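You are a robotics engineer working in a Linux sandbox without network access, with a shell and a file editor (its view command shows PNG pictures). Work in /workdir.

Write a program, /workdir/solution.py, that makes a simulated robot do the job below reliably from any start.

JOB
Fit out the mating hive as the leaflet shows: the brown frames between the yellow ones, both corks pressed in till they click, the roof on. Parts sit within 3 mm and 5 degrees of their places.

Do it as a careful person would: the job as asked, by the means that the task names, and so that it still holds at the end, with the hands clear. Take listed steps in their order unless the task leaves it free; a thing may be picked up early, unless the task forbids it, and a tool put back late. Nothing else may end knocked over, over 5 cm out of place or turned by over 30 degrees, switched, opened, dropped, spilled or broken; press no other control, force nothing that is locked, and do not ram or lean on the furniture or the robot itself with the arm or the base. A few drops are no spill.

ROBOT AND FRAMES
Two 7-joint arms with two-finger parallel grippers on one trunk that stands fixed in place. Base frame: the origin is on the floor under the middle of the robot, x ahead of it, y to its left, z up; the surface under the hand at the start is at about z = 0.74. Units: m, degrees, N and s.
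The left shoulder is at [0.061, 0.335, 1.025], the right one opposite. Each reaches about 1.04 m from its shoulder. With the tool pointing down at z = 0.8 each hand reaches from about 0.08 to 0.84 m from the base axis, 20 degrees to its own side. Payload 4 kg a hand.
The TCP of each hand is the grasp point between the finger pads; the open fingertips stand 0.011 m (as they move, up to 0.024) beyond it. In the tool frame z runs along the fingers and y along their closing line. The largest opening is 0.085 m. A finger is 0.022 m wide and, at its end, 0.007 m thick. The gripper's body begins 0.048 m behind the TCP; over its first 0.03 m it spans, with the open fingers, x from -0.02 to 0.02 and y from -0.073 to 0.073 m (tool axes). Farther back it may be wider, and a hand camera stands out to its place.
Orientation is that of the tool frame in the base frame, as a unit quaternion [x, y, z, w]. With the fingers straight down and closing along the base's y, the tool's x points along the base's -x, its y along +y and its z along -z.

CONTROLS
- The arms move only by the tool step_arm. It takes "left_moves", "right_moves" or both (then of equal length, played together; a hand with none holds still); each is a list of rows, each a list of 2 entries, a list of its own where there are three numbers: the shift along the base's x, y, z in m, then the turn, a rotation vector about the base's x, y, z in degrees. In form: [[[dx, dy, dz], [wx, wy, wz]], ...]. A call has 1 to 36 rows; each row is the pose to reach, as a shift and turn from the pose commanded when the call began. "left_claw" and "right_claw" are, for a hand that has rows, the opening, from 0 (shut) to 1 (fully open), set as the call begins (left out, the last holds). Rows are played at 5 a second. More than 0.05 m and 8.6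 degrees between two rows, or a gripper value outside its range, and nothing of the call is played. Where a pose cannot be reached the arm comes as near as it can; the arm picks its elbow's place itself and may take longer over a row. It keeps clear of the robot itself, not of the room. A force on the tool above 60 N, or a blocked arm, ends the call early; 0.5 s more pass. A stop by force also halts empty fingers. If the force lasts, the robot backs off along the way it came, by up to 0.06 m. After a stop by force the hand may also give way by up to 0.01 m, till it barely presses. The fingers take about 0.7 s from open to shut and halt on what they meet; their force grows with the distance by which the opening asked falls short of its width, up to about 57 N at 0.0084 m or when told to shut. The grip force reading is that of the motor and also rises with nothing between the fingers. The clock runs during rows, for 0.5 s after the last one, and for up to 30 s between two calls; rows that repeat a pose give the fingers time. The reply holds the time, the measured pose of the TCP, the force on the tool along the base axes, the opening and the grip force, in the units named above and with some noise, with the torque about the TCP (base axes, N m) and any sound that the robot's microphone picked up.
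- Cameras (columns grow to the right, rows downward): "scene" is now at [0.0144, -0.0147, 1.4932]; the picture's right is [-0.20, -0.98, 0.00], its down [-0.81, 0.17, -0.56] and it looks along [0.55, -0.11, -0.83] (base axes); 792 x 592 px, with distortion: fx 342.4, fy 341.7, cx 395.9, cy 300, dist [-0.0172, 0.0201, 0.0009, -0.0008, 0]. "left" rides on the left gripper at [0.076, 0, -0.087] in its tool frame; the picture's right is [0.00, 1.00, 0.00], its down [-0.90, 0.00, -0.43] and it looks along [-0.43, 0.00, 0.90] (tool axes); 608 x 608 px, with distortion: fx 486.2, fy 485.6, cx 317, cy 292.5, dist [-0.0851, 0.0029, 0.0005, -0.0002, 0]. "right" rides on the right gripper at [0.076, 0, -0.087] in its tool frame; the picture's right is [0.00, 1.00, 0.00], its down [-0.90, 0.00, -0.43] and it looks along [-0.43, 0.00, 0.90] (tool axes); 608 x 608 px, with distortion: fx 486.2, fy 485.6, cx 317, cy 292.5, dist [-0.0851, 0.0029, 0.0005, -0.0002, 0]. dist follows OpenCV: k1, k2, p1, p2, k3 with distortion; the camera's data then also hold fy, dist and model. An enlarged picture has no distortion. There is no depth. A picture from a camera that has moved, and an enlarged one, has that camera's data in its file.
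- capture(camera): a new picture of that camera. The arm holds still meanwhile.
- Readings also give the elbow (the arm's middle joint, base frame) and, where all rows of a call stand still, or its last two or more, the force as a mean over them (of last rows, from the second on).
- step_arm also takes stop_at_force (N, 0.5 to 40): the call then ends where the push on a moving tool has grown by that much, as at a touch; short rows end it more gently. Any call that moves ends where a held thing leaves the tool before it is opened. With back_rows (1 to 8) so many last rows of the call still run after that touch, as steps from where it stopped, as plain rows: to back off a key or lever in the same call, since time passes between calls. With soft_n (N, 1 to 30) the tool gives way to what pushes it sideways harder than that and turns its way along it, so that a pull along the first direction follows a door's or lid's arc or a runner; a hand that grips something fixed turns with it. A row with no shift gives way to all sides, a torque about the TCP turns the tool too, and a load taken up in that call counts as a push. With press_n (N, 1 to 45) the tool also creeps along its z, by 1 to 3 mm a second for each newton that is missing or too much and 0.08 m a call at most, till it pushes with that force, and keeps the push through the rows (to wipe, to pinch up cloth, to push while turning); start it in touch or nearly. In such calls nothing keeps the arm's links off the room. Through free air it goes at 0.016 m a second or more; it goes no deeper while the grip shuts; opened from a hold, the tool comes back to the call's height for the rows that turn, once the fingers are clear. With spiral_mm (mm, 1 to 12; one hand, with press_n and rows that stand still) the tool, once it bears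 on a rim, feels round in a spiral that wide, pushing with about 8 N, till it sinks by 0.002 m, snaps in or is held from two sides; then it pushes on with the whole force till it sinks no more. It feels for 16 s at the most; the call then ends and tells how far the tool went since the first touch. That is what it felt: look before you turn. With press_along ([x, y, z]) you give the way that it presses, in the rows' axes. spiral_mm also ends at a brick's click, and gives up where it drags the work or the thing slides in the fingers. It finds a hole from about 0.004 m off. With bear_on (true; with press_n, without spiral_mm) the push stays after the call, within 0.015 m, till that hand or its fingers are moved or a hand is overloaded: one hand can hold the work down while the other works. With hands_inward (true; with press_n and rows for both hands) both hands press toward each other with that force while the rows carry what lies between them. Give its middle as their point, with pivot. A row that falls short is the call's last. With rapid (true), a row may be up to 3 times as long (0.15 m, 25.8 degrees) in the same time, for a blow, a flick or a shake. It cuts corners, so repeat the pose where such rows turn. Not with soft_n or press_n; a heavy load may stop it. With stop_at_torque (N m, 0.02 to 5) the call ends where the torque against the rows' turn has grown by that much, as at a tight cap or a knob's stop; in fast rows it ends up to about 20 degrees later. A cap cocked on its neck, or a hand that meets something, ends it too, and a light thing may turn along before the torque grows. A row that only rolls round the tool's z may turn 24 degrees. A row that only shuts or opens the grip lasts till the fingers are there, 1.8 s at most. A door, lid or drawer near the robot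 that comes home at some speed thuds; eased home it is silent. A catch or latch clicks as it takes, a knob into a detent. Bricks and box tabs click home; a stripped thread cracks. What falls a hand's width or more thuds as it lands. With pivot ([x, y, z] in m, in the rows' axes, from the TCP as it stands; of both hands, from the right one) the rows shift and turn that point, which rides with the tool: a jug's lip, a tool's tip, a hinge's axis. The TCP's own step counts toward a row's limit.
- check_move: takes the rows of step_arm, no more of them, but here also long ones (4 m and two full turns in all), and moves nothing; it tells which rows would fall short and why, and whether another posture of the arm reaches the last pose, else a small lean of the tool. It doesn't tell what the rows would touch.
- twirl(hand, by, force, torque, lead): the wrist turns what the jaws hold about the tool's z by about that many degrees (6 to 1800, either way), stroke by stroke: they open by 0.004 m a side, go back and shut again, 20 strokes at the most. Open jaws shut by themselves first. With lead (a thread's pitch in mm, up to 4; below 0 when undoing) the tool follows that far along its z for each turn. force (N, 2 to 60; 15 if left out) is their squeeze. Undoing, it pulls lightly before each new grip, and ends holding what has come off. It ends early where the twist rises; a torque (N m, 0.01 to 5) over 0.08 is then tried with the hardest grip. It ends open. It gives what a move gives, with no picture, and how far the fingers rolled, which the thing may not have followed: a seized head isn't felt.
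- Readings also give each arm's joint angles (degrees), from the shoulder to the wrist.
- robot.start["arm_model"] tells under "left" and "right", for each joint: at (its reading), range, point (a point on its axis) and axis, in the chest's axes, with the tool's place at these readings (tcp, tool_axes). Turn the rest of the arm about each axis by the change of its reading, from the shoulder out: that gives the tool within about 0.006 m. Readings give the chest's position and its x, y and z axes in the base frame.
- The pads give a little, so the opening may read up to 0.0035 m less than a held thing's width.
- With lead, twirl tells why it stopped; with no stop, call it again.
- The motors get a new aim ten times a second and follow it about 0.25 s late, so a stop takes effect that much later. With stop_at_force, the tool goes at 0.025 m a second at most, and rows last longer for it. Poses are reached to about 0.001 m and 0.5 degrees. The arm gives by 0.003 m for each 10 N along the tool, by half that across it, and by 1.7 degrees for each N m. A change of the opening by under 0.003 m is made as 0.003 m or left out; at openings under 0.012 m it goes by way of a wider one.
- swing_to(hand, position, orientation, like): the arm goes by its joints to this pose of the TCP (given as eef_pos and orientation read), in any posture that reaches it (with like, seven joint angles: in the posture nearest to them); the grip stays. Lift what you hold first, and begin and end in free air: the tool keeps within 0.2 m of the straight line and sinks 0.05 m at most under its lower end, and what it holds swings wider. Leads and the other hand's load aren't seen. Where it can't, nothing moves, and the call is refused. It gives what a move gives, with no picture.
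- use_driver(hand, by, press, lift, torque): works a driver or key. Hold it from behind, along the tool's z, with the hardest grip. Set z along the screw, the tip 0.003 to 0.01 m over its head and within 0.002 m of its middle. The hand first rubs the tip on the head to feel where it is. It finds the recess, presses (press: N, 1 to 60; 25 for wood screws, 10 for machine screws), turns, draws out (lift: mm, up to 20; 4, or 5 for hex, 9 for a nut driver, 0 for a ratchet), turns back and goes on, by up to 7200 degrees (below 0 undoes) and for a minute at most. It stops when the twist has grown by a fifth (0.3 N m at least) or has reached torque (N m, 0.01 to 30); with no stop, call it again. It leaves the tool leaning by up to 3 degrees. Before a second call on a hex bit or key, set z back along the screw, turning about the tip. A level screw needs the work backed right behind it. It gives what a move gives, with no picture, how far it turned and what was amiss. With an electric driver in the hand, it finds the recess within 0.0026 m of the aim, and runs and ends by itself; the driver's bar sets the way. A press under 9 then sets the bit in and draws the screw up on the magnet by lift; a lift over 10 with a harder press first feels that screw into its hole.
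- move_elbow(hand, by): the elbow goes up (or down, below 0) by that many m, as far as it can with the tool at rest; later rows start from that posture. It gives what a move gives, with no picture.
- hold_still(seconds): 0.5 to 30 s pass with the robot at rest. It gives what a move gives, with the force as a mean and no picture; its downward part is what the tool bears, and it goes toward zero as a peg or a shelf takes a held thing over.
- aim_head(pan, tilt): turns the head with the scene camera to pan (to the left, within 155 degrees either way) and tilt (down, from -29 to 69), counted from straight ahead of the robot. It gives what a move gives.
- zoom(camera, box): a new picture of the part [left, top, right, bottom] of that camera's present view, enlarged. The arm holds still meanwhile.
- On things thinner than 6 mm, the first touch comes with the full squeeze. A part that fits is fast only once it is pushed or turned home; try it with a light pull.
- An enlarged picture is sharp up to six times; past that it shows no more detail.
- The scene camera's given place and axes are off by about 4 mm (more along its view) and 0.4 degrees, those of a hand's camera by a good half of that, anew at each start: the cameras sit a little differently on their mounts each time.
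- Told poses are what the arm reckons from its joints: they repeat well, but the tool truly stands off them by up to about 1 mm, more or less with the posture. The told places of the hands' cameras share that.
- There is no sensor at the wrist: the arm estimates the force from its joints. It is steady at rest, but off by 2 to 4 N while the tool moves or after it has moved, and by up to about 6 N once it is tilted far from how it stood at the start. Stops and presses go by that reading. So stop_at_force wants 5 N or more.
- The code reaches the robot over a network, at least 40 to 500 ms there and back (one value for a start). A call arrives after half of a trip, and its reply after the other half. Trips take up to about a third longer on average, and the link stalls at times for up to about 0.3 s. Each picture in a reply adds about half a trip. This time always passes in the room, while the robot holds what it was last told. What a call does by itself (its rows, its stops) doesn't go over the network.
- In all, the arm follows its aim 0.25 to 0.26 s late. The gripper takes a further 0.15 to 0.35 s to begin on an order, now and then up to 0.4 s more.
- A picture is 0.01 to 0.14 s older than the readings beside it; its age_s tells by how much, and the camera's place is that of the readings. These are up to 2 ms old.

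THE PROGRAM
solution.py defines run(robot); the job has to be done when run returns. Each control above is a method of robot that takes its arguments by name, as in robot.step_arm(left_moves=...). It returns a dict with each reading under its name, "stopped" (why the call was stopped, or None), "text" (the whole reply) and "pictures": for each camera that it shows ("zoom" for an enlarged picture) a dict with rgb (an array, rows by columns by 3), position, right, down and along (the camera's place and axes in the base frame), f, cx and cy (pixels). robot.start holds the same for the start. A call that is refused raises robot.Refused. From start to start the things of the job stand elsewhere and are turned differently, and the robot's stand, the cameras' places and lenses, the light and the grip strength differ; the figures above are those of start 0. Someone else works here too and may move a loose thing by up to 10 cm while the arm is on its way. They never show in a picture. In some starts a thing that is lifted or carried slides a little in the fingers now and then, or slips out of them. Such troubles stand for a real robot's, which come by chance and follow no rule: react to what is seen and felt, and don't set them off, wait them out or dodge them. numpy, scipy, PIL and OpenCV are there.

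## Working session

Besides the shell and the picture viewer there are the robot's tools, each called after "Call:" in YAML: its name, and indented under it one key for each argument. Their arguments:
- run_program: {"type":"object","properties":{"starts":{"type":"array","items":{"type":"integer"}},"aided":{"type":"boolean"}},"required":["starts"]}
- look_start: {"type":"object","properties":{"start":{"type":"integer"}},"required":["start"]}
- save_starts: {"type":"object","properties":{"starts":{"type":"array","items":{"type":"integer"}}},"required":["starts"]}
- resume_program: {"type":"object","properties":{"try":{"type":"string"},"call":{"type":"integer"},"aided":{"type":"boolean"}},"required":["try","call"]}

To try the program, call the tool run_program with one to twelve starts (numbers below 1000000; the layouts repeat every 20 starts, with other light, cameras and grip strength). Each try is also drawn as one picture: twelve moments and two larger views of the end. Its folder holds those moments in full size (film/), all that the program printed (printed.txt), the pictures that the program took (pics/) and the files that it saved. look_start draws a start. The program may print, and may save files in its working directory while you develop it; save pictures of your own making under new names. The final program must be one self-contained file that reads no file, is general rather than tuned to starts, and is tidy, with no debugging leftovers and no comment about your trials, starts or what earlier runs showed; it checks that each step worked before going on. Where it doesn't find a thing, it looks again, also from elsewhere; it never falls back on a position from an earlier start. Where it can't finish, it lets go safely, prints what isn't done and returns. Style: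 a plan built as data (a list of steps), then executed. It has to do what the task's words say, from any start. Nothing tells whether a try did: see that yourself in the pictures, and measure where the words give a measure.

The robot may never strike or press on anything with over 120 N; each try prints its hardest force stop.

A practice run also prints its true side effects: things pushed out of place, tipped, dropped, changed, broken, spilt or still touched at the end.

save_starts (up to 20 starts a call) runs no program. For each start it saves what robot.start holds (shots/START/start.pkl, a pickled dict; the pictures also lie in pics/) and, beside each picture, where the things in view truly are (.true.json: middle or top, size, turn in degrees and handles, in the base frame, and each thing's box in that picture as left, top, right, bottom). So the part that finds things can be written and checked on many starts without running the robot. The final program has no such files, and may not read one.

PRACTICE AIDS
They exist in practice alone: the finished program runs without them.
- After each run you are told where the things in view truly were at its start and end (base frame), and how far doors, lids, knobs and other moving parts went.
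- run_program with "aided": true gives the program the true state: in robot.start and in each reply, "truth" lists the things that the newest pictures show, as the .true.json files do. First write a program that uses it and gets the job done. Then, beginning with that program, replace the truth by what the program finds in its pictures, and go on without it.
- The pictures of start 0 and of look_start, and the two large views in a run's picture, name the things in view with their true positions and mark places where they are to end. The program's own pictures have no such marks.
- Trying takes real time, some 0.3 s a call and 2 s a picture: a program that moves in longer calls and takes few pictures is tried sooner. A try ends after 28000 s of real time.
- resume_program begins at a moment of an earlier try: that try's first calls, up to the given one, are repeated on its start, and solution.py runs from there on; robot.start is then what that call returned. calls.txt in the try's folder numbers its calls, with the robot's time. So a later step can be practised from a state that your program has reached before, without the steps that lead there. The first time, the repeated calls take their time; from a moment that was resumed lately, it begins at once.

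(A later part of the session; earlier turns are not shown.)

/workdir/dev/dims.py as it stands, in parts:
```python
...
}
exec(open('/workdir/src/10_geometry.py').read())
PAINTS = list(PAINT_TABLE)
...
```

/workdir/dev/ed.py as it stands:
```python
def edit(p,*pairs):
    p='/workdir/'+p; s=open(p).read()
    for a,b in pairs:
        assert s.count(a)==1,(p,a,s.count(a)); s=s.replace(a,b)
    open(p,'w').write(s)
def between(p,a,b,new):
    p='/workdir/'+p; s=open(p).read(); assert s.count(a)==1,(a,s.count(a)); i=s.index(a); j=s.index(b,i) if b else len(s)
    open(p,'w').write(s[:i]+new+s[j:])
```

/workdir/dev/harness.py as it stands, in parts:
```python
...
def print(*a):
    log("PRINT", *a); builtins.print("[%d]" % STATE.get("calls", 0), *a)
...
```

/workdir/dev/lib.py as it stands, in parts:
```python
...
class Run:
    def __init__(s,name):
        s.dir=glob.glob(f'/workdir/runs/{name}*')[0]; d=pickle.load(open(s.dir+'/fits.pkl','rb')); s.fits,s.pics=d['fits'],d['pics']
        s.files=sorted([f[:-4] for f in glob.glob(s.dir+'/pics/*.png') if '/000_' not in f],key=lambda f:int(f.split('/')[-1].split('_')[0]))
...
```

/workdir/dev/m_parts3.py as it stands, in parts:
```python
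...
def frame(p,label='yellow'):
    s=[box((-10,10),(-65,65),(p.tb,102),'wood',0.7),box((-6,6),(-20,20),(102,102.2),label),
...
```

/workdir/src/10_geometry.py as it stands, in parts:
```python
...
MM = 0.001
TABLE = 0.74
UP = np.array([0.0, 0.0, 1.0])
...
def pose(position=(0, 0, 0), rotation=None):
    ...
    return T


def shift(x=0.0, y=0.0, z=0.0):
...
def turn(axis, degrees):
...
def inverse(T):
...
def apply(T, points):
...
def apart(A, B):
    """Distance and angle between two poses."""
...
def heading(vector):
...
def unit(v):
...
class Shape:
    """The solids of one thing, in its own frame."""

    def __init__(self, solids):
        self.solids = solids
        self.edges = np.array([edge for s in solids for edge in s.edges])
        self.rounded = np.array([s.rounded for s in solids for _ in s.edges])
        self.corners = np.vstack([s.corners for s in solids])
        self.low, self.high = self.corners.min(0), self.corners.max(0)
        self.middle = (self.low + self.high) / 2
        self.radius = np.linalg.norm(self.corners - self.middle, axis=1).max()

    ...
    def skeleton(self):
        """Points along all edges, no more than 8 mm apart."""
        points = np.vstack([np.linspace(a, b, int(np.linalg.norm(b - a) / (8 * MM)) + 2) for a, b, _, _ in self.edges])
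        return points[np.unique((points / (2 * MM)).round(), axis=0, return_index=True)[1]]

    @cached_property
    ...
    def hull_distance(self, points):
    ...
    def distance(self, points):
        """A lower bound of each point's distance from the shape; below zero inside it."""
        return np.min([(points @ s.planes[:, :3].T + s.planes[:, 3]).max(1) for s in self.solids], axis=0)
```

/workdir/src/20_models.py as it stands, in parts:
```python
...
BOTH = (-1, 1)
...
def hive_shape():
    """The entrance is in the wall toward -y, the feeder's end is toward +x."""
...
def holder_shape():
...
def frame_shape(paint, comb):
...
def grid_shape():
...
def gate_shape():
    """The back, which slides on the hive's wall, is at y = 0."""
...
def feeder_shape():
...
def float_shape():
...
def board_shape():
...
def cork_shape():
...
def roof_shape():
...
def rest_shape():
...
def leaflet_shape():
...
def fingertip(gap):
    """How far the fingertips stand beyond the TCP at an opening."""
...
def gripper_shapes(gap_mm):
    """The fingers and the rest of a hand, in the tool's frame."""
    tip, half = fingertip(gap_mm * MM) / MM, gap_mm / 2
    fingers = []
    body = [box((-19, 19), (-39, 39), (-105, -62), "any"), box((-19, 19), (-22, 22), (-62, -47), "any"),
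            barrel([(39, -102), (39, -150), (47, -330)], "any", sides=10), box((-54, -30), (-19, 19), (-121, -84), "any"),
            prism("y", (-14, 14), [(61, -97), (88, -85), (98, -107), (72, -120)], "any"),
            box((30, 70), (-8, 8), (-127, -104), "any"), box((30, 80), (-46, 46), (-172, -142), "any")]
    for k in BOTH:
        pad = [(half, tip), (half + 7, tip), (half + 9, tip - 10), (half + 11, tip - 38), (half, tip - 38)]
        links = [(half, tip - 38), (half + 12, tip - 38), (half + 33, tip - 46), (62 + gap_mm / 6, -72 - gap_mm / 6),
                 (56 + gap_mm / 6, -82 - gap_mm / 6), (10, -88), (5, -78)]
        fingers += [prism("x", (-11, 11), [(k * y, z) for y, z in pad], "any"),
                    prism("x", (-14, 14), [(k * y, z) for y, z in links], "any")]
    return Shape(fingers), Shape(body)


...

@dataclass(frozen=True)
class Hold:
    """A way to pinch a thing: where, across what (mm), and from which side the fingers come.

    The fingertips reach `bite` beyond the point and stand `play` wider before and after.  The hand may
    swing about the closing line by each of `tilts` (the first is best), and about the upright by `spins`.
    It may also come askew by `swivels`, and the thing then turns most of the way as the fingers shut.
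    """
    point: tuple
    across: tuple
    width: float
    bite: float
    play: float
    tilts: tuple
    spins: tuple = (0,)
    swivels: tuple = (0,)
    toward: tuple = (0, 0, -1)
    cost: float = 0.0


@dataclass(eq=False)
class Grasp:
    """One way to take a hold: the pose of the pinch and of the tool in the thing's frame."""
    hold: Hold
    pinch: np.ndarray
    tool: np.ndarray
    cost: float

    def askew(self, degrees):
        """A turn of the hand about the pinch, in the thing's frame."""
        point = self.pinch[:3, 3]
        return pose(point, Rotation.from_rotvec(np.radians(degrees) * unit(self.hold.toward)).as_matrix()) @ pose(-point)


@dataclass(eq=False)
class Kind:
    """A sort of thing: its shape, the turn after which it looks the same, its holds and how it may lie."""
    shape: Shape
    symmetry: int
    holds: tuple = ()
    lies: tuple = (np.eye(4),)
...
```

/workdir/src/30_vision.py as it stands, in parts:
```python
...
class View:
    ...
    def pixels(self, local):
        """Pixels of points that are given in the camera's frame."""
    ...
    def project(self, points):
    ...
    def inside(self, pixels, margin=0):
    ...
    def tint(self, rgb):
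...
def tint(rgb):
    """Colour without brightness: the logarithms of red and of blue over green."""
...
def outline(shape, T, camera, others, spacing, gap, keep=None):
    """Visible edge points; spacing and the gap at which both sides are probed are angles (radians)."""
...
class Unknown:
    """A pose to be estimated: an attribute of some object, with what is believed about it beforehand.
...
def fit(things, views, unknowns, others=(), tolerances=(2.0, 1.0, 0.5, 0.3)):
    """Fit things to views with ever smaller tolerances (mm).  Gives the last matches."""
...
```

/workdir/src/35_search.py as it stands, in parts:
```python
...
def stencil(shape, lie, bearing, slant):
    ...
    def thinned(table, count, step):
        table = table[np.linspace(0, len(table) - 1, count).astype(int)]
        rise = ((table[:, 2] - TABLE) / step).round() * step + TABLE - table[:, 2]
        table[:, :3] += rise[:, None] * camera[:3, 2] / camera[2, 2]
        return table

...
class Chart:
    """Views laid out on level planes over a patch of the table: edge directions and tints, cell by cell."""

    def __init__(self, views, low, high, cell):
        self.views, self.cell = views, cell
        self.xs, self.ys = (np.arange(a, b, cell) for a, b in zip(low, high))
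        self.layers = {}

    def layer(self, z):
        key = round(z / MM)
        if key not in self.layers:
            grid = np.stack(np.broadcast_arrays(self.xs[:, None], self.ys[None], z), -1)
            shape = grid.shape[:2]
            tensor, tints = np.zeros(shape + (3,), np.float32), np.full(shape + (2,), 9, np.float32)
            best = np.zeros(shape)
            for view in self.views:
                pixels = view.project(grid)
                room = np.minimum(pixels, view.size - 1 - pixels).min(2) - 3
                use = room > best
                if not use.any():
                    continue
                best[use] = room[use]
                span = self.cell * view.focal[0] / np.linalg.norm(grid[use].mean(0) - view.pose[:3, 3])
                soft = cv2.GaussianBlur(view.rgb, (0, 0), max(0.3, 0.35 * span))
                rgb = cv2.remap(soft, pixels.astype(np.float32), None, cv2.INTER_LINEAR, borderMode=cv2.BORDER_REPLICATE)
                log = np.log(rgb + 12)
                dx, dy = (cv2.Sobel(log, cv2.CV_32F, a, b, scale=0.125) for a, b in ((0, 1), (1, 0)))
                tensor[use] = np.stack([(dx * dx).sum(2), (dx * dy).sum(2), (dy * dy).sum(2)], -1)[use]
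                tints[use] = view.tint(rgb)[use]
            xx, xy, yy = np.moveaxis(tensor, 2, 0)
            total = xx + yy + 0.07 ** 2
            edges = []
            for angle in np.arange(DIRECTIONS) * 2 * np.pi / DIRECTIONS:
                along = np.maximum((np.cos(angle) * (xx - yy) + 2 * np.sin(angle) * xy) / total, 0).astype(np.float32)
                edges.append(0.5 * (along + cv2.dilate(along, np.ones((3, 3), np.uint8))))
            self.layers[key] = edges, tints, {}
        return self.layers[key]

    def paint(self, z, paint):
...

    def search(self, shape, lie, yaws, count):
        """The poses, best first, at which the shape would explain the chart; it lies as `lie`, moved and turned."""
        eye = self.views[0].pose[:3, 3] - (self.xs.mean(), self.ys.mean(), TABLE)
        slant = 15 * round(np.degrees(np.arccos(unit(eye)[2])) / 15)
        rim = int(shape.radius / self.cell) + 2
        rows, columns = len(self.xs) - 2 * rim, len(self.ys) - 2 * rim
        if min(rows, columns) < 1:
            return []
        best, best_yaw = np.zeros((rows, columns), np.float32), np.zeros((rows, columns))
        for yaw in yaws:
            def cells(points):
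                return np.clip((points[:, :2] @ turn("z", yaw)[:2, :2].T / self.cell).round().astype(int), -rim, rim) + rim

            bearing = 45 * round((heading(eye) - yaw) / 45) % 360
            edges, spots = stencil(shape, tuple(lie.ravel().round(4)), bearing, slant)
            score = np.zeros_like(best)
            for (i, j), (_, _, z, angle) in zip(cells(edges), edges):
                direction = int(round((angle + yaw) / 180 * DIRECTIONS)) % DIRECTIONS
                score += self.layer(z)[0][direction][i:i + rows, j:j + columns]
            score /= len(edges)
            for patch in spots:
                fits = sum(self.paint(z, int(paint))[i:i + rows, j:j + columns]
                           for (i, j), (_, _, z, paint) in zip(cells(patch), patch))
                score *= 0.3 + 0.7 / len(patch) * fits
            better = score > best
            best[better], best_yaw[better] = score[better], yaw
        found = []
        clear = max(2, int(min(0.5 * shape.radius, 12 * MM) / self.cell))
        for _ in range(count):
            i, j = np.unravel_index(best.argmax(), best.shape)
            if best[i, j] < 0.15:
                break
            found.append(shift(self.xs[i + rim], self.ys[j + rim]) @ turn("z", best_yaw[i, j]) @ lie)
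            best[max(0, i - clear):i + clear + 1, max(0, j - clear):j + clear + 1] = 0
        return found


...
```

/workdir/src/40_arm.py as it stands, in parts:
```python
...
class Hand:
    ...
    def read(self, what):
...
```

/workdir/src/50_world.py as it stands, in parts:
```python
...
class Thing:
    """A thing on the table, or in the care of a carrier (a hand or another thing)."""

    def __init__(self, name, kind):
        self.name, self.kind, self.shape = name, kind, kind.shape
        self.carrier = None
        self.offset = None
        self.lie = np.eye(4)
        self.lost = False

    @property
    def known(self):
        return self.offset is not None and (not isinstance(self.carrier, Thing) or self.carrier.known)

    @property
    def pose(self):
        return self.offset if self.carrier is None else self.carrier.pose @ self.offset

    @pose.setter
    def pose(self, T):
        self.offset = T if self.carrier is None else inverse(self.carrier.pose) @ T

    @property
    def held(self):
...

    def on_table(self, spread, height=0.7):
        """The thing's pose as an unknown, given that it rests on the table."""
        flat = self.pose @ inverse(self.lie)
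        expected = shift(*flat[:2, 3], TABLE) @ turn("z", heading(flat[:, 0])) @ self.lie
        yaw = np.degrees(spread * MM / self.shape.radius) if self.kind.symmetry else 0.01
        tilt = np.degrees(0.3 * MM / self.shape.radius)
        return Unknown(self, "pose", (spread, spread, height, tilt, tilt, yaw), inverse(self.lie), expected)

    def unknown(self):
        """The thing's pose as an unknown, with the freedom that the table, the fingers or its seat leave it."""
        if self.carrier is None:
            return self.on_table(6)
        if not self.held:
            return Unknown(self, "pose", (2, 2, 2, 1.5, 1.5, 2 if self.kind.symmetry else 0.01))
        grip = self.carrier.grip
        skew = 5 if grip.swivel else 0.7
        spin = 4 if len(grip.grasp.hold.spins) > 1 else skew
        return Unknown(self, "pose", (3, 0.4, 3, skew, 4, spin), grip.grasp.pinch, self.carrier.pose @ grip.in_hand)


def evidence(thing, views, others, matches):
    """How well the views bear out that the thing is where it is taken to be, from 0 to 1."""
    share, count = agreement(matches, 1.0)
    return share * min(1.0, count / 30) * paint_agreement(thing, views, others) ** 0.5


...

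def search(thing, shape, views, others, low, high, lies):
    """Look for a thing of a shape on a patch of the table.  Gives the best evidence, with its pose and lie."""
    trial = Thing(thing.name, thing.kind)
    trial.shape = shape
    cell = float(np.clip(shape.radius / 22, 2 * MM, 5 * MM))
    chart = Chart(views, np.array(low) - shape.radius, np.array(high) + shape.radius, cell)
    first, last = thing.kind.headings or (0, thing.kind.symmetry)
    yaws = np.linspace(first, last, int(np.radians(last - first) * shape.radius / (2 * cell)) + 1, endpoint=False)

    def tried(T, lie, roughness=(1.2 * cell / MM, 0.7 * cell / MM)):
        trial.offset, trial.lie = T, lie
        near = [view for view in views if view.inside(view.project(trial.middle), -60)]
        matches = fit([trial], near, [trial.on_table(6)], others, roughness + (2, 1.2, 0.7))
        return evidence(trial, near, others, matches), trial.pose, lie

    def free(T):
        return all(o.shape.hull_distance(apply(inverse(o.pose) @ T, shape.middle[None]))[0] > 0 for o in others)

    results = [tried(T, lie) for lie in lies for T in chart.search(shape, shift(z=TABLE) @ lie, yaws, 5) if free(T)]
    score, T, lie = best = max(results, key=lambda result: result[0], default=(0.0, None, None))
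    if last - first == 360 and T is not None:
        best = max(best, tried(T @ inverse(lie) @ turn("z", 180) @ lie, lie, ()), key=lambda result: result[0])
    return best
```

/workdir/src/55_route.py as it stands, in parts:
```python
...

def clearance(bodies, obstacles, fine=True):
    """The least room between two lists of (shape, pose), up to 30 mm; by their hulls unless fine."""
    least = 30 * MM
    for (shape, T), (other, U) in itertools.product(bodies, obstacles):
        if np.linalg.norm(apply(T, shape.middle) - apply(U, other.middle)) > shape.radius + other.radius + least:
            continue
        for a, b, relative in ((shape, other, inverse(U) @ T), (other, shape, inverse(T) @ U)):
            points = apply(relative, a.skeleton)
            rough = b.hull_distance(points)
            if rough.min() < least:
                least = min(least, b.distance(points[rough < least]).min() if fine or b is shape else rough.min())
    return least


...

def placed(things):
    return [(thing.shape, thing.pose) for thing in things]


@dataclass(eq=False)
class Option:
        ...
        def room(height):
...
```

```bash
cd /workdir && for s in 6 7; do echo "######## $s"; n=$(grep -n -m1 "PRINT.*cork" runs/010_start$s/log.txt | cut -d: -f1); sed -n "$((n-8)),$((n+7))p" runs/010_start$s/log.txt | cut -c1-230; done; ls geo | tr '\n' ' ' | cut -c1-900; grep -h "cpu" runs/010*/log.txt; ls -l --time-style=full-iso runs/010*/log.txt runs/009*/log.txt | awk '{print $7,$9}'
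```

```text
######## 6
#322 t671 R n1 d(0.0,0.0,0.0) claw=1.0 at(504,-192,970) err(-0.8,-0.1,-0.8) 0.5deg F(-3,-0,1) gap85.1
   fit124 tol1.5 hive 0.68 mv0.3/0.0 e(0.5,0.5,-0.2)/0.1 | crown board 0.74 mv0.7/0.1 e(0.3,-0.4,-0.4)/0.3 | first cork 0.61 mv1.8/0.8 e(0.9,0.6,-0.7)
  > take right tilt 0 strain 0.0 crowd 0.0 drop 0 swivel 0
#326 t675 R n1 d(0.0,0.0,0.0) claw=0.55 at(504,-192,970) err(-0.7,-0.1,-0.7) 0.4deg F(-3,-0,1) gap47.1
#327 t679 R n15 d(-6.4,-2.2,32.4)  at(498,-195,1002) err(-0.4,-0.3,-0.4) 0.3deg F(-2,0,-1) gap47.1
   fit125 tol1.5 hive 0.00 mv0.5/0.1 e(0.2,0.9,0.0)/-0.1 | crown board 0.74 mv0.5/0.2 e(-0.0,-0.2,-0.1)/0.2 | first cork 0.64 mv0.2/0.4 e(0.9,0.8,-0.6)
   fit126 tol4 hive 0.00 mv0.5/0.1 e(0.2,0.9,0.0)/-0.1 | crown board 0.74 mv0.5/0.2 e(-0.0,-0.2,-0.1)/0.2 | first cork 0.63 mv0.2/0.4 e(0.9,0.7,-0.6)
   search hive 0.13 (490,-221,740) -96
PRINT first cork: the hive is not where it was
#330 t687 R n20 d(-217.9,-355.4,117.4)  at(279,-550,1120) err(-1.1,-0.4,-0.5) 0.4deg F(-2,0,0) gap47.1 j(-38,-0,7,94,-0,87,25)
#331 t688 swing_to right
   search hive 0.69 (500,-115,740) -92
   search hive 0.69 (500,-115,740) -92
  > take right tilt 0 strain 0.0 crowd 0.0 drop 0 swivel 0
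#338 t698 R n1 d(0.0,0.0,0.0) claw=0.55 at(280,-550,1120) err(0.0,0.1,0.0) 0.6deg F(-2,0,0) gap47.1
#339 t702 R n13 d(218.5,355.8,-116.8)  at(499,-194,1003) err(0.2,0.4,-0.1) 0.1deg F(-1,0,-0) gap47.1 j(2,25,-23,85,10,72,32)
######## 7
#327 t715 R n1 d(0.0,0.0,0.0) claw=0.55 at(280,-550,1120) err(0.0,-0.5,0.2) 0.0deg F(-2,0,0) gap46.7
#328 t718 R n13 d(84.6,382.6,-194.3)  at(364,-167,926) err(-0.3,0.3,0.1) 0.1deg F(-2,-1,1) gap46.7 j(19,14,-11,115,3,51,-102)
   fit148 tol1.5 second cork 0.64 mv0.8/0.3 e(-0.3,1.2,-0.1)
#331 t727 R n36 d(0.5,-0.6,-123.7) force=8.0 at(364,-168,802) err(-0.2,-0.1,0.4) 0.2deg F(-2,0,1) gap46.7 j(22,29,-7,124,7,27,-105)
#332 t728 R n1 d(0.1,0.0,-1.6) force=8.0 at(365,-168,800) err(0.0,-0.1,-0.1) 0.2deg F(-0,-1,1) gap46.7
   fit149 tol1.5 second cork 0.02 mv1.2/0.1 e(-52.2,78.7,-0.0)
   fit150 tol4 second cork 0.02 mv1.4/0.1 e(-52.0,78.7,-0.0)
   search second cork 0.18 (401,-129,740) -0
PRINT second cork: the second cork is not where it was
#335 t733 R n10 d(0.0,0.0,110.8)  at(364,-168,911) err(-0.4,-0.6,0.3) 0.3deg F(-1,-1,-1) gap46.7 j(20,16,-9,116,3,48,-101)
#336 t736 R n14 d(-84.6,-382.0,208.9)  at(280,-551,1120) err(-0.2,-0.8,-0.1) 0.2deg F(-2,1,1) gap46.7 j(-17,-1,28,94,0,87,25)
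#337 t738 swing_to right
   search second cork 0.59 (418,-245,740) 0
  > take left tilt 20 strain 0.2 crowd 0.1 drop 0 swivel 0
#344 t745 L n1 d(0.0,0.0,0.0) claw=0.55 at(280,550,1120) err(0.4,0.0,0.1) 0.5deg F(-1,-1,1) gap47.1
#345 t750 L n23 d(132.0,-791.9,-196.1)  at(412,-242,924) err(-0.0,0.0,-0.8) 0.3deg F(-2,-1,-2) gap47.1 j(49,47,-30,67,40,59,-56)
board0.json board0.png board1.json board1.png board2.json board2.png brown0.json brown0.png brown1.json brown1.png brown2.json brown2.png brown3.json brown3.png brown4.json brown4.png cork0.json cork0.png cork1.json cork1.png entrance0.json entrance0.png entrance1.json entrance1.png entrance2.json entrance2.png entrance3.json entrance3.png entrance4.json entrance4.png feeder0.json feeder0.png feeder1.json feeder1.png feeder2.json feeder2.png float0.json float0.png float1.json float1.png float2.json float2.png gate0.json gate0.png gate1.json gate1.png gate2.json gate2.png gate3.json gate3.png gate4.json gate4.png grid0.json grid0.png grid1.json grid1.png grid2.json grid2.png grid3.json grid3.png grid4.json grid4.png grip0.json grip0.png grip1.json grip1.png grip2.json grip2.png hive0.json hive0.png hive1.json hive1.png hive10.json hive10.png hive11.json hive11.png hive12.json hive12.png h
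cpu 49 s
cpu 41 s
cpu 63 s
cpu 74 s
cpu 120 s
cpu 69 s
cpu 862 s
cpu 67 s
04:19:57.278980147 runs/009_start0/log.txt
04:30:55.652781409 runs/009_start1/log.txt
04:31:30.248232980 runs/009_start3/log.txt
04:47:49.214517261 runs/010_start0/log.txt
04:45:11.699899057 runs/010_start2/log.txt
04:41:28.895915483 runs/010_start4/log.txt
04:46:14.339873887 runs/010_start5/log.txt
04:51:59.245669766 runs/010_start6/log.txt
04:49:16.337988555 runs/010_start7/log.txt
04:52:51.859643597 runs/010_start8/log.txt
04:48:58.401185368 runs/010_start9/log.txt
```

```bash
cd /workdir && cat dev/mont.py | head -20; python3 - <<'E'
import cv2,numpy as np
ims=[cv2.resize(cv2.imread(f'geo/{n}.png'),(520,520),interpolation=cv2.INTER_AREA) for n in ('grid3','grid4','brown3')]
cv2.imwrite('/tmp/show.png',np.hstack(ims))
E
grep -n "lift\|F(" runs/010_start9/log.txt | grep "d(0.0,0.0,1[0-9][0-9]" | cut -c1-150 | head -14
```

```text
import sys, cv2, numpy as np, glob
# mont.py out cols scale files...
out,cols,sc=sys.argv[1],int(sys.argv[2]),float(sys.argv[3])
ims=[]
for f in sys.argv[4:]:
    im=cv2.imread(f); im=cv2.resize(im,None,fx=sc,fy=sc,interpolation=cv2.INTER_AREA)
    cv2.putText(im,f.split('/')[-1][:-4],(4,14),0,0.5,(0,255,255),1); ims.append(im)
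h=max(i.shape[0] for i in ims); w=max(i.shape[1] for i in ims)
rows=-(-len(ims)//cols); M=np.zeros((rows*h,cols*w,3),np.uint8)
for k,i in enumerate(ims): M[k//cols*h:k//cols*h+i.shape[0],k%cols*w:k%cols*w+i.shape[1]]=i
cv2.imwrite(out,M)
51:#45 t123 R n12 d(0.0,0.0,150.0)  at(279,108,923) err(-0.0,-0.8,0.6) 0.1deg F(-1,-1,-1) gap50.1 j(31,37,-45,91,22,58,-132)
127:#96 t228 L n11 d(0.0,0.0,137.8)  at(527,121,1006) err(0.2,0.1,-0.3) 0.0deg F(-1,-1,-0) gap8.1 j(16,45,-7,51,-5,102,-26)
156:#123 t293 R n12 d(0.0,0.0,150.2)  at(330,204,998) err(-0.2,-0.6,-0.4) 0.1deg F(0,-1,-2) gap4.0 j(44,52,-57,51,41,92,64)
178:#145 t347 R n12 d(0.0,0.0,150.0)  at(257,261,1001) err(-0.8,-0.2,0.2) 0.2deg F(1,-2,-0) gap14.0 j(58,54,-59,48,54,96,84)
207:#171 t406 L n11 d(0.0,0.0,130.1)  at(513,261,1006) err(-0.3,0.1,0.9) 0.2deg F(-0,1,0) gap20.0 j(-7,24,-22,85,9,72,-21)
231:#195 t453 L n11 d(0.0,0.0,129.7)  at(507,310,1005) err(0.5,-0.3,0.4) 0.2deg F(-1,-1,1) gap20.0 j(-13,16,-21,98,9,58,-15)
257:#219 t503 L n11 d(0.0,0.0,129.9)  at(516,210,1009) err(0.3,-0.4,0.4) 0.1deg F(0,-0,-0) gap20.0 j(-3,26,-27,82,12,74,-29)
281:#243 t549 L n10 d(0.0,0.0,129.8)  at(516,160,1008) err(-0.3,-0.0,0.2) 0.2deg F(-1,-1,0) gap20.0 j(5,22,-25,90,16,63,-39)
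314:#272 t603 R n10 d(0.0,0.0,109.3)  at(606,-402,914) err(-0.0,-0.3,1.3) 0.2deg F(0,-2,-1) gap30.4 j(-20,41,-23,75,16,67,71)
324:#283 t626 R n12 d(0.0,0.0,150.2)  at(551,-477,929) err(-0.1,0.2,-0.3) 0.0deg F(-0,-3,-2) gap14.0 j(-31,36,-24,82,15,65,80)
351:#310 t682 L n12 d(0.0,0.0,150.0)  at(409,-112,926) err(-0.1,0.2,0.5) 0.2deg F(1,0,0) gap32.0 j(35,44,-33,70,23,72,-18)
391:#352 t757 R n12 d(0.0,0.0,150.0)  at(395,-12,926) err(-0.8,-0.5,0.8) 0.2deg F(1,-3,-1) gap32.4 j(32,29,-17,93,10,60,-122)
431:#394 t825 R n12 d(0.0,0.0,150.0)  at(352,-346,985) err(-0.3,0.0,-0.1) 0.2deg F(-1,-2,-3) gap16.0 j(-79,26,-88,114,17,65,75)
```

View /tmp/show.png

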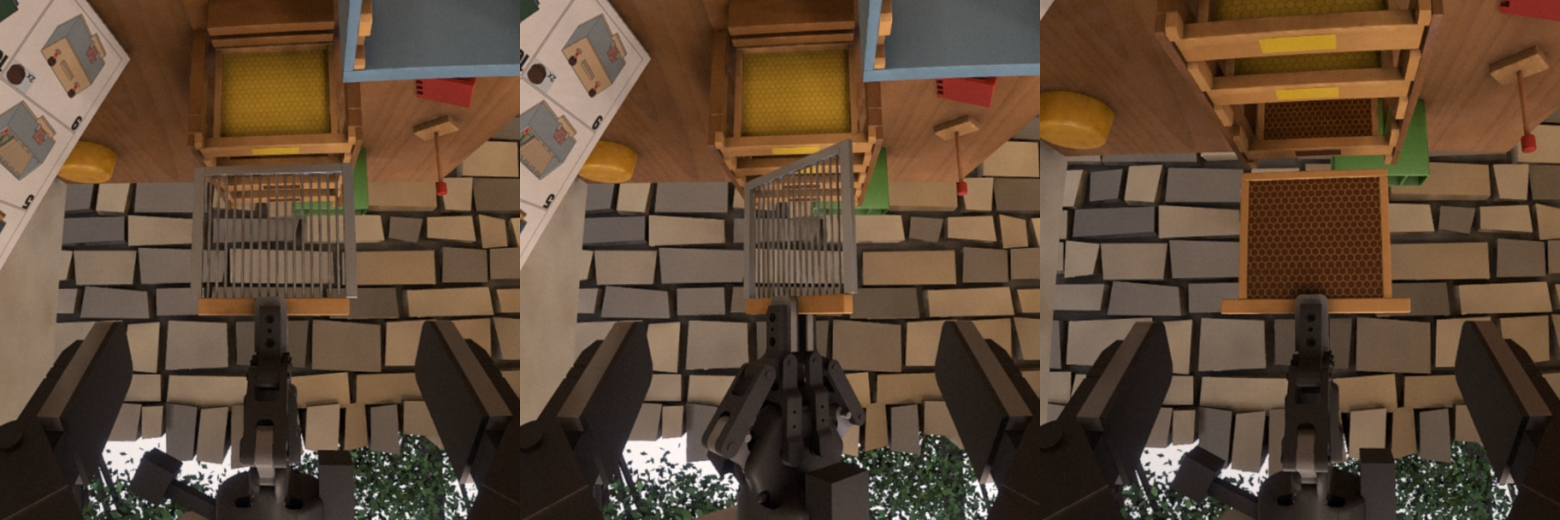

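```bash
cd /workdir && cp -r src /tmp/src_v1 && cat dev/ed.py && python3 - <<'E'
exec(open('dev/ed.py').read())
edit('src/10_geometry.py',
('''    def __init__(self, solids):
        self.solids = solids
''','''    def __init__(self, solids, grain=8.0):
        self.solids, self.grain = solids, grain * MM
'''),
('''        """Points along all edges, no more than 8 mm apart."""
        points = np.vstack([np.linspace(a, b, int(np.linalg.norm(b - a) / (8 * MM)) + 2) for a, b, _, _ in self.edges])
        return points[np.unique((points / (2 * MM)).round(), axis=0, return_index=True)[1]]
''','''        """Points along all edges, no more than the grain apart, and the middle of each solid."""
        points = np.vstack([np.linspace(a, b, int(np.linalg.norm(b - a) / self.grain) + 2) for a, b, _, _ in self.edges]
                           + [s.corners.mean(0) for s in self.solids])
        return points[np.unique((points / (2 * MM)).round(), axis=0, return_index=True)[1]]

    @cached_property
    def steady_sides(self):
        """The directions that may point down when the shape rests on a level top, the steadiest first."""
        centre = np.average([s.corners.mean(0) for s in self.solids], 0, [ConvexHull(s.corners).volume for s in self.solids])
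        faces = ConvexHull(self.corners).equations
        heights = -(faces[:, :3] @ centre + faces[:, 3])
        feet = centre + heights[:, None] * faces[:, :3]
        steady = (feet @ faces[:, :3].T + faces[:, 3]).max(1) < 0.02 * MM
        return faces[steady, :3][np.argsort(heights[steady])]
'''),
('''        return np.min([(points @ s.planes[:, :3].T + s.planes[:, 3]).max(1) for s in self.solids], axis=0)
''','''        return np.min([(points @ s.planes[:, :3].T + s.planes[:, 3]).max(1) for s in self.solids], axis=0)


def clearance(bodies, obstacles, fine=True):
    """The least room between two lists of (shape, pose), up to 30 mm; by their hulls unless fine."""
    least = 30 * MM
    for (shape, T), (other, U) in itertools.product(bodies, obstacles):
        if np.linalg.norm(apply(T, shape.middle) - apply(U, other.middle)) > shape.radius + other.radius + least:
            continue
        for a, b, relative in ((shape, other, inverse(U) @ T), (other, shape, inverse(T) @ U)):
            points = apply(relative, a.skeleton)
            rough = b.hull_distance(points)
            if rough.min() < least:
                least = min(least, b.distance(points[rough < least]).min() if fine or b is shape else rough.min())
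    return least


def lowest(bodies):
    return min(apply(T, shape.corners)[:, 2].min() for shape, T in bodies)


def lying(shape, down):
    """The pose of a shape that rests on the plane z = 0 with one side down, its middle over the origin."""
    rotation = pose(rotation=Rotation.align_vectors([-UP], [down])[0].as_matrix())
    middle = apply(rotation, shape.middle)
    return shift(-middle[0], -middle[1], -lowest([(shape, rotation)])) @ rotation
'''))
between('src/55_route.py','def clearance(','def placed(','')
edit('src/20_models.py',
('''    return Shape(fingers), Shape(body)
''','''    return Shape(fingers, grain=4.0), Shape(body)


def gripper(tool, gap_mm):
    return [(shape, tool) for shape in gripper_shapes(round(gap_mm))]
'''))
s=open('src/20_models.py').read()
i=s.index('@dataclass(frozen=True)\nclass Hold:')
s=s[:i]+'''@dataclass(frozen=True)
class Hold:
    """A way to pinch a thing: where, across what (mm), and from which side the fingers come.

    The fingertips reach `bite` beyond the point and stand `play` wider before and after.  The hand may
    swing about the closing line by each of `tilts` (the first is best), and about the upright by `spins`.
    It may also come askew by `swivels`, and the thing then turns most of the way as the fingers shut.
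    """
    point: tuple
    across: tuple
    width: float
    bite: float
    play: float
    tilts: tuple
    spins: tuple = (0,)
    swivels: tuple = (0,)
    toward: tuple = (0, 0, -1)
    cost: float = 0.0
    tilt_cost: float = 1.0

    def grasps(self):
        for spin, flip, tilt in itertools.product(self.spins, BOTH, self.tilts):
            y, z = flip * apply(turn("z", spin), self.across), unit(self.toward)
            pinch = pose(np.array(self.point) * MM, np.column_stack([np.cross(y, z), y, z])) @ turn("y", tilt)
            tool = pinch @ shift(z=self.bite * MM - fingertip(self.width * MM))
            yield Grasp(self, pinch, tool, self.cost + self.tilt_cost * ((tilt - self.tilts[0]) / 35) ** 2)


@dataclass(eq=False)
class Grasp:
    """One way to take a hold: the pose of the pinch and of the tool in the thing's frame."""
    hold: Hold
    pinch: np.ndarray
    tool: np.ndarray
    cost: float

    def askew(self, degrees):
        """A turn of the hand about the pinch, in the thing's frame."""
        point = self.pinch[:3, 3]
        return pose(point, Rotation.from_rotvec(np.radians(degrees) * unit(self.hold.toward)).as_matrix()) @ pose(-point)

    def clears(self, shape):
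        """Whether the open hand can come in along its fingers without touching the thing."""
        hands = [gripper(self.tool @ shift(z=-back * MM), self.hold.width + self.hold.play) for back in (0, 12, 25)]
        return all(clearance([body], [(shape, np.eye(4))]) > room * MM for hand in hands for body, room in zip(hand, (1, 4)))


@dataclass(eq=False)
class Kind:
    """A sort of thing: its shape, the turn after which it looks the same, and how it is held.

    The spare holds serve when it has fallen over or lies in a tight spot.  `down` is the side on which it is laid out.
    """
    shape: Shape
    symmetry: int
    holds: tuple = ()
    spare_holds: tuple = ()
    stands: bool = True
    down: tuple = (0, 0, -1)
    headings: tuple = None

    @cached_property
    def turns(self):
        return [turn("z", angle) for angle in range(0, 360, self.symmetry or 20)]

    @cached_property
    def grasps(self):
        return [grasp for hold in self.holds for grasp in hold.grasps()]

    @cached_property
    def all_grasps(self):
        return self.grasps + [grasp for hold in self.spare_holds for grasp in hold.grasps() if grasp.clears(self.shape)]

    def resting_on(self, sides):
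        """The poses with each of the sides down, without those that look the same."""
        kept = []
        for side in sides:
            if all(apply(alike, side) @ other < np.cos(np.radians(11)) for alike in self.turns for other in kept):
                kept.append(side)
        return [lying(self.shape, side) for side in kept]

    @cached_property
    def lies(self):
        """The ways in which it can rest on the table, the usual one first."""
        return self.resting_on([unit(self.down), *self.shape.steady_sides])

    @cached_property
    def attitudes(self):
        """All ways in which it can lean, some 15 degrees apart."""
        heights, angles = np.linspace(-1, 1, 600), np.arange(600) * np.pi * (3 - np.sqrt(5))
        radii = np.sqrt(1 - heights ** 2)
        return self.resting_on([*self.shape.steady_sides, *np.c_[radii * np.cos(angles), radii * np.sin(angles), heights]])


def tilts(best, most, step=10):
    return (best,) + tuple(t for t in range(-most, most + 1, step) if t != best)


def across(axis, width, bite, *points, play=12, step=15, spins=(0,), cost=1.0):
    """Holds across one of a thing's axes, to be taken from whichever side leaves the hand room."""
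    return tuple(Hold(point, tuple(np.eye(3)["xyz".index(axis)]), width, bite, play, tuple(range(0, 360, step)), spins,
                      toward=(-1, 0, 0) if axis == "z" else (0, 0, -1), cost=cost, tilt_cost=0.0) for point in points)


FRAME_HOLDS = (Hold((0, 0, 97), (1, 0, 0), 20, 6, 10, tilts(0, 40)),
               Hold((0, 0, 99), (1, 0, 0), 20, 4, 10, tilts(0, 40), cost=0.5))
FRAME_SPARES = (across("x", 20, 6, (0, 0, 97), (0, 52, 97)) + across("x", 20, 4, (0, 0, 99), play=5, cost=2.0)
                + across("x", 18, 7, (0, 48, 50), (0, 45, 8), (0, 0, 4))
                + across("z", 10, 6, (0, 65.5, 97), cost=1.5) + across("z", 10, 4, (0, 68.5, 97), cost=2.5)
                + across("y", 6, -3, (0, 50, 50), step=90) + across("z", 6, -3, (0, 0, 3), step=90))

HIVE = Kind(hive_shape(), 360)
HOLDER = Kind(holder_shape(), 360)
BROWN_FRAME = Kind(frame_shape("brown", 8.5), 180, FRAME_HOLDS, FRAME_SPARES, stands=False)
YELLOW_FRAME = Kind(frame_shape("yellow", 1.4), 180, FRAME_HOLDS, FRAME_SPARES, stands=False)
GRID = Kind(grid_shape(), 180, (Hold((0, 0, 104), (1, 0, 0), 8, 10, 14, tilts(-10, 50)),),
            across("x", 8, 6, (0, 0, 104), (0, 42, 104)) + across("x", 4, 8, (0, 54, 50), (0, 50, 8), (0, 0, 4))
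            + across("z", 12, -1, (0, 35, 104), play=8, step=90, cost=2.0), stands=False)
GATE = Kind(gate_shape(), 360,
            (Hold((0, -15, 53), (1, 0, 0), 14, 6, 12, tilts(-10, 50)),)
            + tuple(Hold((0, -2, z), (1, 0, 0), 50, bite, play, tilts(0, 40, 8), swivels=(0, 12, -12, 24, -24),
                         toward=(0, -0.92, -0.39), cost=cost)
                    for z, bite, play, cost in ((44, 7, 14, 0.0), (30, 6, 10, 0.5), (53, 5, 10, 0.6))),
            across("x", 14, 5, (0, -15, 53)) + across("x", 50, 5, (0, -2, 14), (0, -2, 33), (0, -2, 53), cost=1.5)
            + across("y", 4, 8, (0, -2, 14), (17, -2, 28), (-17, -2, 28)) + across("z", 18, 5, (0, -16, 53), cost=1.5),
            stands=False, down=(0, -0.922, -0.388))
FEEDER = Kind(feeder_shape(), 180, (Hold((0, 30.1, 92), (0, 1, 0), 4, 8, 10, tilts(0, 16, 8)),),
              across("y", 4, 3, (0, 30.1, 93), (0, 56.7, 93), step=10)
              + across("x", 44, 8, (0, 0, 88), (0, 0, 12), (0, 42, 50), (0, 42, 86), (0, 42, 14)))
FLOAT = Kind(float_shape(), 180, (Hold((0, 0, 94.5), (1, 0, 0), 14, 7, 14, tilts(-10, 40), tuple(range(0, 180, 30))),),
             across("x", 14, 3.5, (0, 0, 94.5), spins=(0, 45, 90, 135)) + across("x", 6, 4, (0, 0, 50), spins=(0, 90), cost=1.5)
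             + across("x", 34, 5, (0, 15, 5.5)) + across("y", 52, 5, (7, 0, 5.5)))
BOARD = Kind(board_shape(), 180, (Hold((0, 0, 19), (0, 1, 0), 14, 4, 16, tilts(0, 40)),),
             across("y", 14, 2, (0, 0, 19), (30, 0, 19)) + across("z", 8, 10, (0, 60, 4), (102, 40, 4), (102, -40, 4), cost=2.0))
CORK = Kind(cork_shape(), 0, (Hold((0, 0, 16), (1, 0, 0), 33, 3.5, 14, tilts(0, 20)),),
            across("x", 33, 4, (0, 0, 15), spins=(0, 90)) + across("z", 22, 6, (0, 0, 11), step=90, cost=1.5))
ROOF = Kind(roof_shape(), 180, (Hold((0, 0, 76), (0, 1, 0), 16, 5, 16, tilts(0, 30)),),
            across("y", 16, 3, (0, 0, 76), (50, 0, 76)) + across("y", 8, 6, (0, 78, 6), cost=2.0)
            + across("x", 8, 6, (120.5, 0, 6), cost=3.0))
REST = Kind(rest_shape(), 180)
LEAFLET = Kind(leaflet_shape(), 360, headings=(-125, -55))
'''
open('src/20_models.py','w').write(s)
E
cat > /tmp/t1.py <<'E'
exec(open('/workdir/dev/lib.py').read())
for n in ('BROWN_FRAME','YELLOW_FRAME','GRID','GATE','FEEDER','FLOAT','BOARD','CORK','ROOF'):
    k=globals()[n]; t=time.time(); g=k.all_grasps; t=time.time()-t
    from collections import Counter
    print(n,len(k.grasps),len(g),'%.1fs'%t,'att',len(k.attitudes),'lies',[tuple((-l[2,:3]).round(2)+0) for l in k.lies])
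    print('   ',[(h.point,c) for h,c in Counter(x.hold for x in g[len(k.grasps):]).items()])
E
export OMP_NUM_THREADS=1 OPENBLAS_NUM_THREADS=1; python3 /tmp/t1.py | sed 's/np.float64(\([^)]*\))/\1/g'
```

```text
def edit(p,*pairs):
    p='/workdir/'+p; s=open(p).read()
    for a,b in pairs:
        assert s.count(a)==1,(p,a,s.count(a)); s=s.replace(a,b)
    open(p,'w').write(s)
def between(p,a,b,new):
    p='/workdir/'+p; s=open(p).read(); assert s.count(a)==1,(a,s.count(a)); i=s.index(a); j=s.index(b,i) if b else len(s)
    open(p,'w').write(s[:i]+new+s[j:])
BROWN_FRAME 36 229 0.3s att 108 lies [(0.0, 0.0, -1.0), (1.0, 0.0, -0.01), (0.0, 0.0, 1.0), (0.0, -0.99, -0.13)]
    [((0, 0, 97), 18), ((0, 52, 97), 29), ((0, 0, 99), 18), ((0, 48, 50), 28), ((0, 45, 8), 30), ((0, 0, 4), 26), ((0, 65.5, 97), 14), ((0, 68.5, 97), 30)]
YELLOW_FRAME 36 237 0.3s att 108 lies [(0.0, 0.0, -1.0), (1.0, 0.0, -0.01), (0.0, 0.0, 1.0), (0.0, -0.99, -0.13)]
    [((0, 0, 97), 18), ((0, 52, 97), 29), ((0, 0, 99), 18), ((0, 48, 50), 28), ((0, 45, 8), 30), ((0, 0, 4), 26), ((0, 65.5, 97), 14), ((0, 68.5, 97), 30), ((0, 50, 50), 4), ((0, 0, 3), 4)]
GRID 22 157 0.2s att 110 lies [(0.0, 0.0, -1.0), (1.0, 0.0, -0.02), (0.0, 0.0, 1.0), (0.0, -1.0, 0.0), (0.0, 0.89, 0.45)]
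    [((0, 0, 104), 26), ((0, 42, 104), 28), ((0, 54, 50), 26), ((0, 50, 8), 29), ((0, 0, 4), 22), ((0, 35, 104), 4)]
GATE 88 357 0.3s att 199 lies [(0.0, -0.92, -0.39), (0.0, 1.0, 0.0), (0.71, -0.71, 0.0), (-0.71, -0.71, 0.0), (0.0, -0.01, 1.0)]
    [((0, -15, 53), 10), ((0, -2, 14), 42), ((0, -2, 33), 48), ((0, -2, 53), 42), ((0, -2, 14), 38), ((17, -2, 28), 36), ((-17, -2, 28), 36), ((0, -16, 53), 17)]
FEEDER 10 132 0.2s att 110 lies [(0.0, 0.0, -1.0), (-1.0, 0.0, 0.0), (0.0, 0.0, 1.0), (0.0, -1.0, 0.0)]
    [((0, 30.1, 93), 14), ((0, 56.7, 93), 14), ((0, 0, 88), 14), ((0, 0, 12), 14), ((0, 42, 50), 14), ((0, 42, 86), 26), ((0, 42, 14), 26)]
FLOAT 108 408 0.3s att 109 lies [(0.0, 0.0, -1.0), (0.99, 0.0, 0.11), (0.0, -0.98, 0.2), (0.54, -0.8, 0.26), (-0.54, -0.8, 0.26), (0.0, 0.0, 1.0)]
    [((0, 0, 94.5), 156), ((0, 0, 50), 60), ((0, 15, 5.5), 42), ((7, 0, 5.5), 42)]
BOARD 18 108 0.1s att 110 lies [(0.0, 0.0, -1.0), (0.0, 0.0, 1.0), (0.0, 1.0, 0.0), (-1.0, 0.0, 0.0)]
    [((0, 0, 19), 14), ((30, 0, 19), 14), ((0, 60, 4), 14), ((102, 40, 4), 24), ((102, -40, 4), 24)]
CORK 10 114 0.1s att 19 lies [(0.0, 0.0, -1.0), (0.0, 0.0, 1.0), (-0.29, -0.71, -0.64), (0.99, -0.13, 0.0)]
    [((0, 0, 15), 96), ((0, 0, 11), 8)]
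ROOF 14 76 0.2s att 108 lies [(0.0, 0.0, -1.0), (0.0, 0.52, 0.86), (0.0, 0.0, 1.0), (0.0, 0.94, -0.33), (0.0, -1.0, -0.09), (-0.96, 0.0, -0.28), (-1.0, 0.0, 0.0)]
    [((0, 0, 76), 14), ((50, 0, 76), 16), ((0, 78, 6), 14), ((120.5, 0, 6), 18)]
```

```bash
cd /workdir && python3 - <<'E'
exec(open('dev/ed.py').read())
edit('src/35_search.py',
('''        rise = ((table[:, 2] - TABLE) / step).round() * step + TABLE - table[:, 2]
''','''        rise = (table[:, 2] / step).round() * step - table[:, 2]
'''),
('''    """Views laid out on level planes over a patch of the table: edge directions and tints, cell by cell."""

    def __init__(self, views, low, high, cell):
        self.views, self.cell = views, cell
        self.xs, self.ys = (np.arange(a, b, cell) for a, b in zip(low, high))
        self.layers = {}
''','''    """Views laid out on level planes over a patch of the table: edge directions and tints, cell by cell.

    Edges that belong to the known things count for little.
    """

    def __init__(self, views, patch, shape, cell, known):
        self.views, self.shape, self.cell = views, shape, cell
        self.xs, self.ys = (np.arange(a - shape.radius, b + shape.radius, cell) for a, b in zip(*patch))
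        self.layers = {}
        self.novelty = [np.ones(view.rgb.shape[:2], np.float32) for view in views]
        for (view, novelty), thing in itertools.product(zip(views, self.novelty), known):
            rest = [(t.shape, t.pose) for t in known if t is not thing]
            line = outline(thing.shape, thing.pose, view.pose, rest, 3 / view.focal[0], 1.5 / view.focal[0],
                           keep=lambda local: view.inside(view.pixels(local)))
            for pixel in view.project(apply(thing.pose, line.points)).round().astype(int):
                cv2.circle(novelty, tuple(pixel.tolist()), 4, 0.3, -1)
'''),
('''            best = np.zeros(shape)
            for view in self.views:
''','''            best, new = np.zeros(shape), np.ones(shape, np.float32)
            for view, novelty in zip(self.views, self.novelty):
'''),
('''                tints[use] = view.tint(rgb)[use]
''','''                tints[use] = view.tint(rgb)[use]
                new[use] = cv2.remap(novelty, pixels.astype(np.float32), None, cv2.INTER_LINEAR)[use]
'''),
('''            total = xx + yy + 0.07 ** 2
''','''            total = (xx + yy + 0.07 ** 2) / np.maximum(new, 0.1)
'''),
('''    def search(self, shape, lie, yaws, count):
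        """The poses, best first, at which the shape would explain the chart; it lies as `lie`, moved and turned."""
        eye''','''    def search(self, lie, height, yaws, count):
        """Scores and poses at which the shape would explain the chart; it lies as `lie`, raised, moved and turned."""
        shape = self.shape
        eye'''),
('''            bearing = 45 * round((heading(eye) - yaw) / 45) % 360
''','''            bearing = 45 * round((heading(eye) - yaw) / 45) % 360 if slant else 0
'''),
('''score += self.layer(z)[0]''','''score += self.layer(height + z)[0]'''),
('''self.paint(z, int(paint))''','''self.paint(height + z, int(paint))'''),
('''            found.append(shift(self.xs[i + rim], self.ys[j + rim]) @ turn("z", best_yaw[i, j]) @ lie)
''','''            found.append((best[i, j], shift(self.xs[i + rim], self.ys[j + rim], height) @ turn("z", best_yaw[i, j]) @ lie))
'''),
('''            def cells(points):
                return np.clip((points[:, :2] @ turn("z", yaw)[:2, :2].T / self.cell).round().astype(int), -rim, rim) + rim
''','''            def cells(points):
                turned = (points[:, 0] + 1j * points[:, 1]) * np.exp(1j * np.radians(yaw)) / self.cell
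                return (np.clip(np.c_[turned.real, turned.imag].round().astype(int), -rim, rim) + rim).tolist()
'''),
('''zip(cells(edges), edges):''','''zip(cells(edges), edges.tolist()):'''),
('''zip(cells(patch), patch))''','''zip(cells(patch), patch.tolist()))'''),
)
edit('src/50_world.py',
('''    """A thing on the table, or in the care of a carrier (a hand or another thing)."""
''','''    """A thing that lies flat on the table (in one of its lies), leans anywhere, or has a carrier (a hand or a thing)."""
'''),
('''        self.lie = np.eye(4)
        self.lost = False
''','''        self.lie = kind.lies[0]
        self.lost = False
        self.seat = None
        self.haunts = []
'''),
('''    def on_table(self, spread, height=0.7):''','''    @property
    def flat(self):
        return self.carrier is None and self.lie is not None

    def on_table(self, spread, height=0.7):'''),
('''        yaw = np.degrees(spread * MM / self.shape.radius) if self.kind.symmetry else 0.01
''','''        yaw = np.degrees(spread * MM / self.shape.radius) if self.kind.symmetry or abs(self.lie[2, 2]) < 0.99 else 0.01
'''),
('''    def unknown(self):
        """The thing's pose as an unknown, with the freedom that the table, the fingers or its seat leave it."""
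        if self.carrier is None:
            return self.on_table(6)
        if not self.held:
            return Unknown(self, "pose", (2, 2, 2, 1.5, 1.5, 2 if self.kind.symmetry else 0.01))
''','''    def unknown(self):
        """The thing's pose as an unknown, with the freedom that the table, the fingers or its seat leave it."""
        if self.flat:
            return self.on_table(6)
        if not self.held:
            mm, degrees = (2, 1.5) if self.carrier else (10, 8)
            return Unknown(self, "pose", (mm, mm, mm, degrees, degrees, degrees if self.kind.symmetry else 0.01),
                           pose(self.shape.middle))
'''))
between('src/50_world.py','def search(',None,'''@dataclass
class Sighting:
    """Where a thing may be, and the evidence for that."""
    score: float = 0.0
    pose: np.ndarray = None
    lie: np.ndarray = None

    def __lt__(self, other):
        return self.score + 0.03 * (self.lie is not None) < other.score + 0.03 * (other.lie is not None)


class Search:
    """A search of a patch for a thing of a shape, among other things whose places are known."""

    def __init__(self, thing, shape, views, others, patch):
        self.kind, self.shape, self.views, self.others, self.patch = thing.kind, shape, views, others, patch

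    def room(self, T):
        """How far the shape at a pose is from what is nearest to it; below zero where it would cut into it."""
        return min(lowest([(self.shape, T)]) - TABLE, clearance([(self.shape, T)], placed(self.others)))

    def tried(self, T, lie, roughness=(), views=None):
        trial = Thing("", self.kind)
        trial.shape, trial.offset, trial.lie = self.shape, T, lie
        near = [view for view in views or self.views if view.inside(view.project(trial.middle), -60)]
        for tolerances in (roughness + (2,), (1.2, 0.7)):
            matches = fit([trial], near, [trial.unknown()], self.others, tolerances)
        return Sighting(evidence(trial, near, self.others, matches), trial.pose, lie)

    def best(self, sightings):
        return max((s for s in sightings if s.score > 0.1 and abs(self.room(s.pose)) < 4.5 * MM), default=Sighting())

    def yaws(self, lie, cell):
        first, last = self.kind.headings or (0, self.kind.symmetry if abs(lie[2, 2]) > 0.999 else 360)
        return np.linspace(first, last, int(np.radians(last - first) * self.shape.radius / (2 * cell)) + 1, endpoint=False)

    def at(self, places):
        return self.best(self.tried(T, None, (4,)) for T in places)

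    def on_table(self, lies, charted=None):
        cell = float(np.clip(self.shape.radius / 22, 2 * MM, 5 * MM))
        chart = Chart(self.views[:charted], self.patch, self.shape, cell, self.others)
        best = self.best(self.tried(T, lie, (1.2 * cell / MM, 0.7 * cell / MM)) for lie in lies
                         for _, T in chart.search(lie, TABLE, self.yaws(lie, cell), 5) if self.room(T) > -12 * MM)
        if best.pose is None or self.kind.headings:
            return best
        return self.best([best, self.tried(best.pose @ inverse(best.lie) @ turn("z", 180) @ best.lie, best.lie)])

    def anyhow(self):
        """Try all attitudes and heights in the first view, and the likeliest of them in all views."""
        cell = max(2 * MM, self.shape.radius / 16)
        chart = Chart(self.views[:1], self.patch, self.shape, cell, self.others)
        hints = [hint for lie in self.kind.attitudes for height in (0.0, 0.042, 0.084, 0.126)
                 for hint in chart.search(lie, TABLE + height, self.yaws(lie, cell), 2)]
        likely = (T for _, T in sorted(hints, key=lambda hint: -hint[0]) if abs(self.room(T)) < 25 * MM)
        rough = [self.tried(T, None, (1.5 * cell / MM, cell / MM), self.views[:1]) for T in itertools.islice(likely, 80)]
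        return self.best(self.tried(s.pose, None, (5, 3)) for s in sorted(rough, reverse=True)[:12])
''')
edit('src/50_world.py',('''def evidence(''','''def placed(things):
    return [(thing.shape, thing.pose) for thing in things]


def evidence('''))
between('src/55_route.py','def placed(','@dataclass(eq=False)\nclass Option','')
E
sed -n 1,16p src/55_route.py
```

```text
# ---------------------------------------------------------------------------------------------
# Choosing hands, grasps and ways
# ---------------------------------------------------------------------------------------------

CARRYING_HEIGHT = TABLE + 0.15
MEETING_POINT = (0.42, 0.0, 1.04)
DROPS = (2 * MM, 4 * MM, 6 * MM)
LETTING_GO = 4


@dataclass(eq=False)
class Option:
    """One hand and grasp for a part at one place, to which the hand comes straight down from `rise` above.
```

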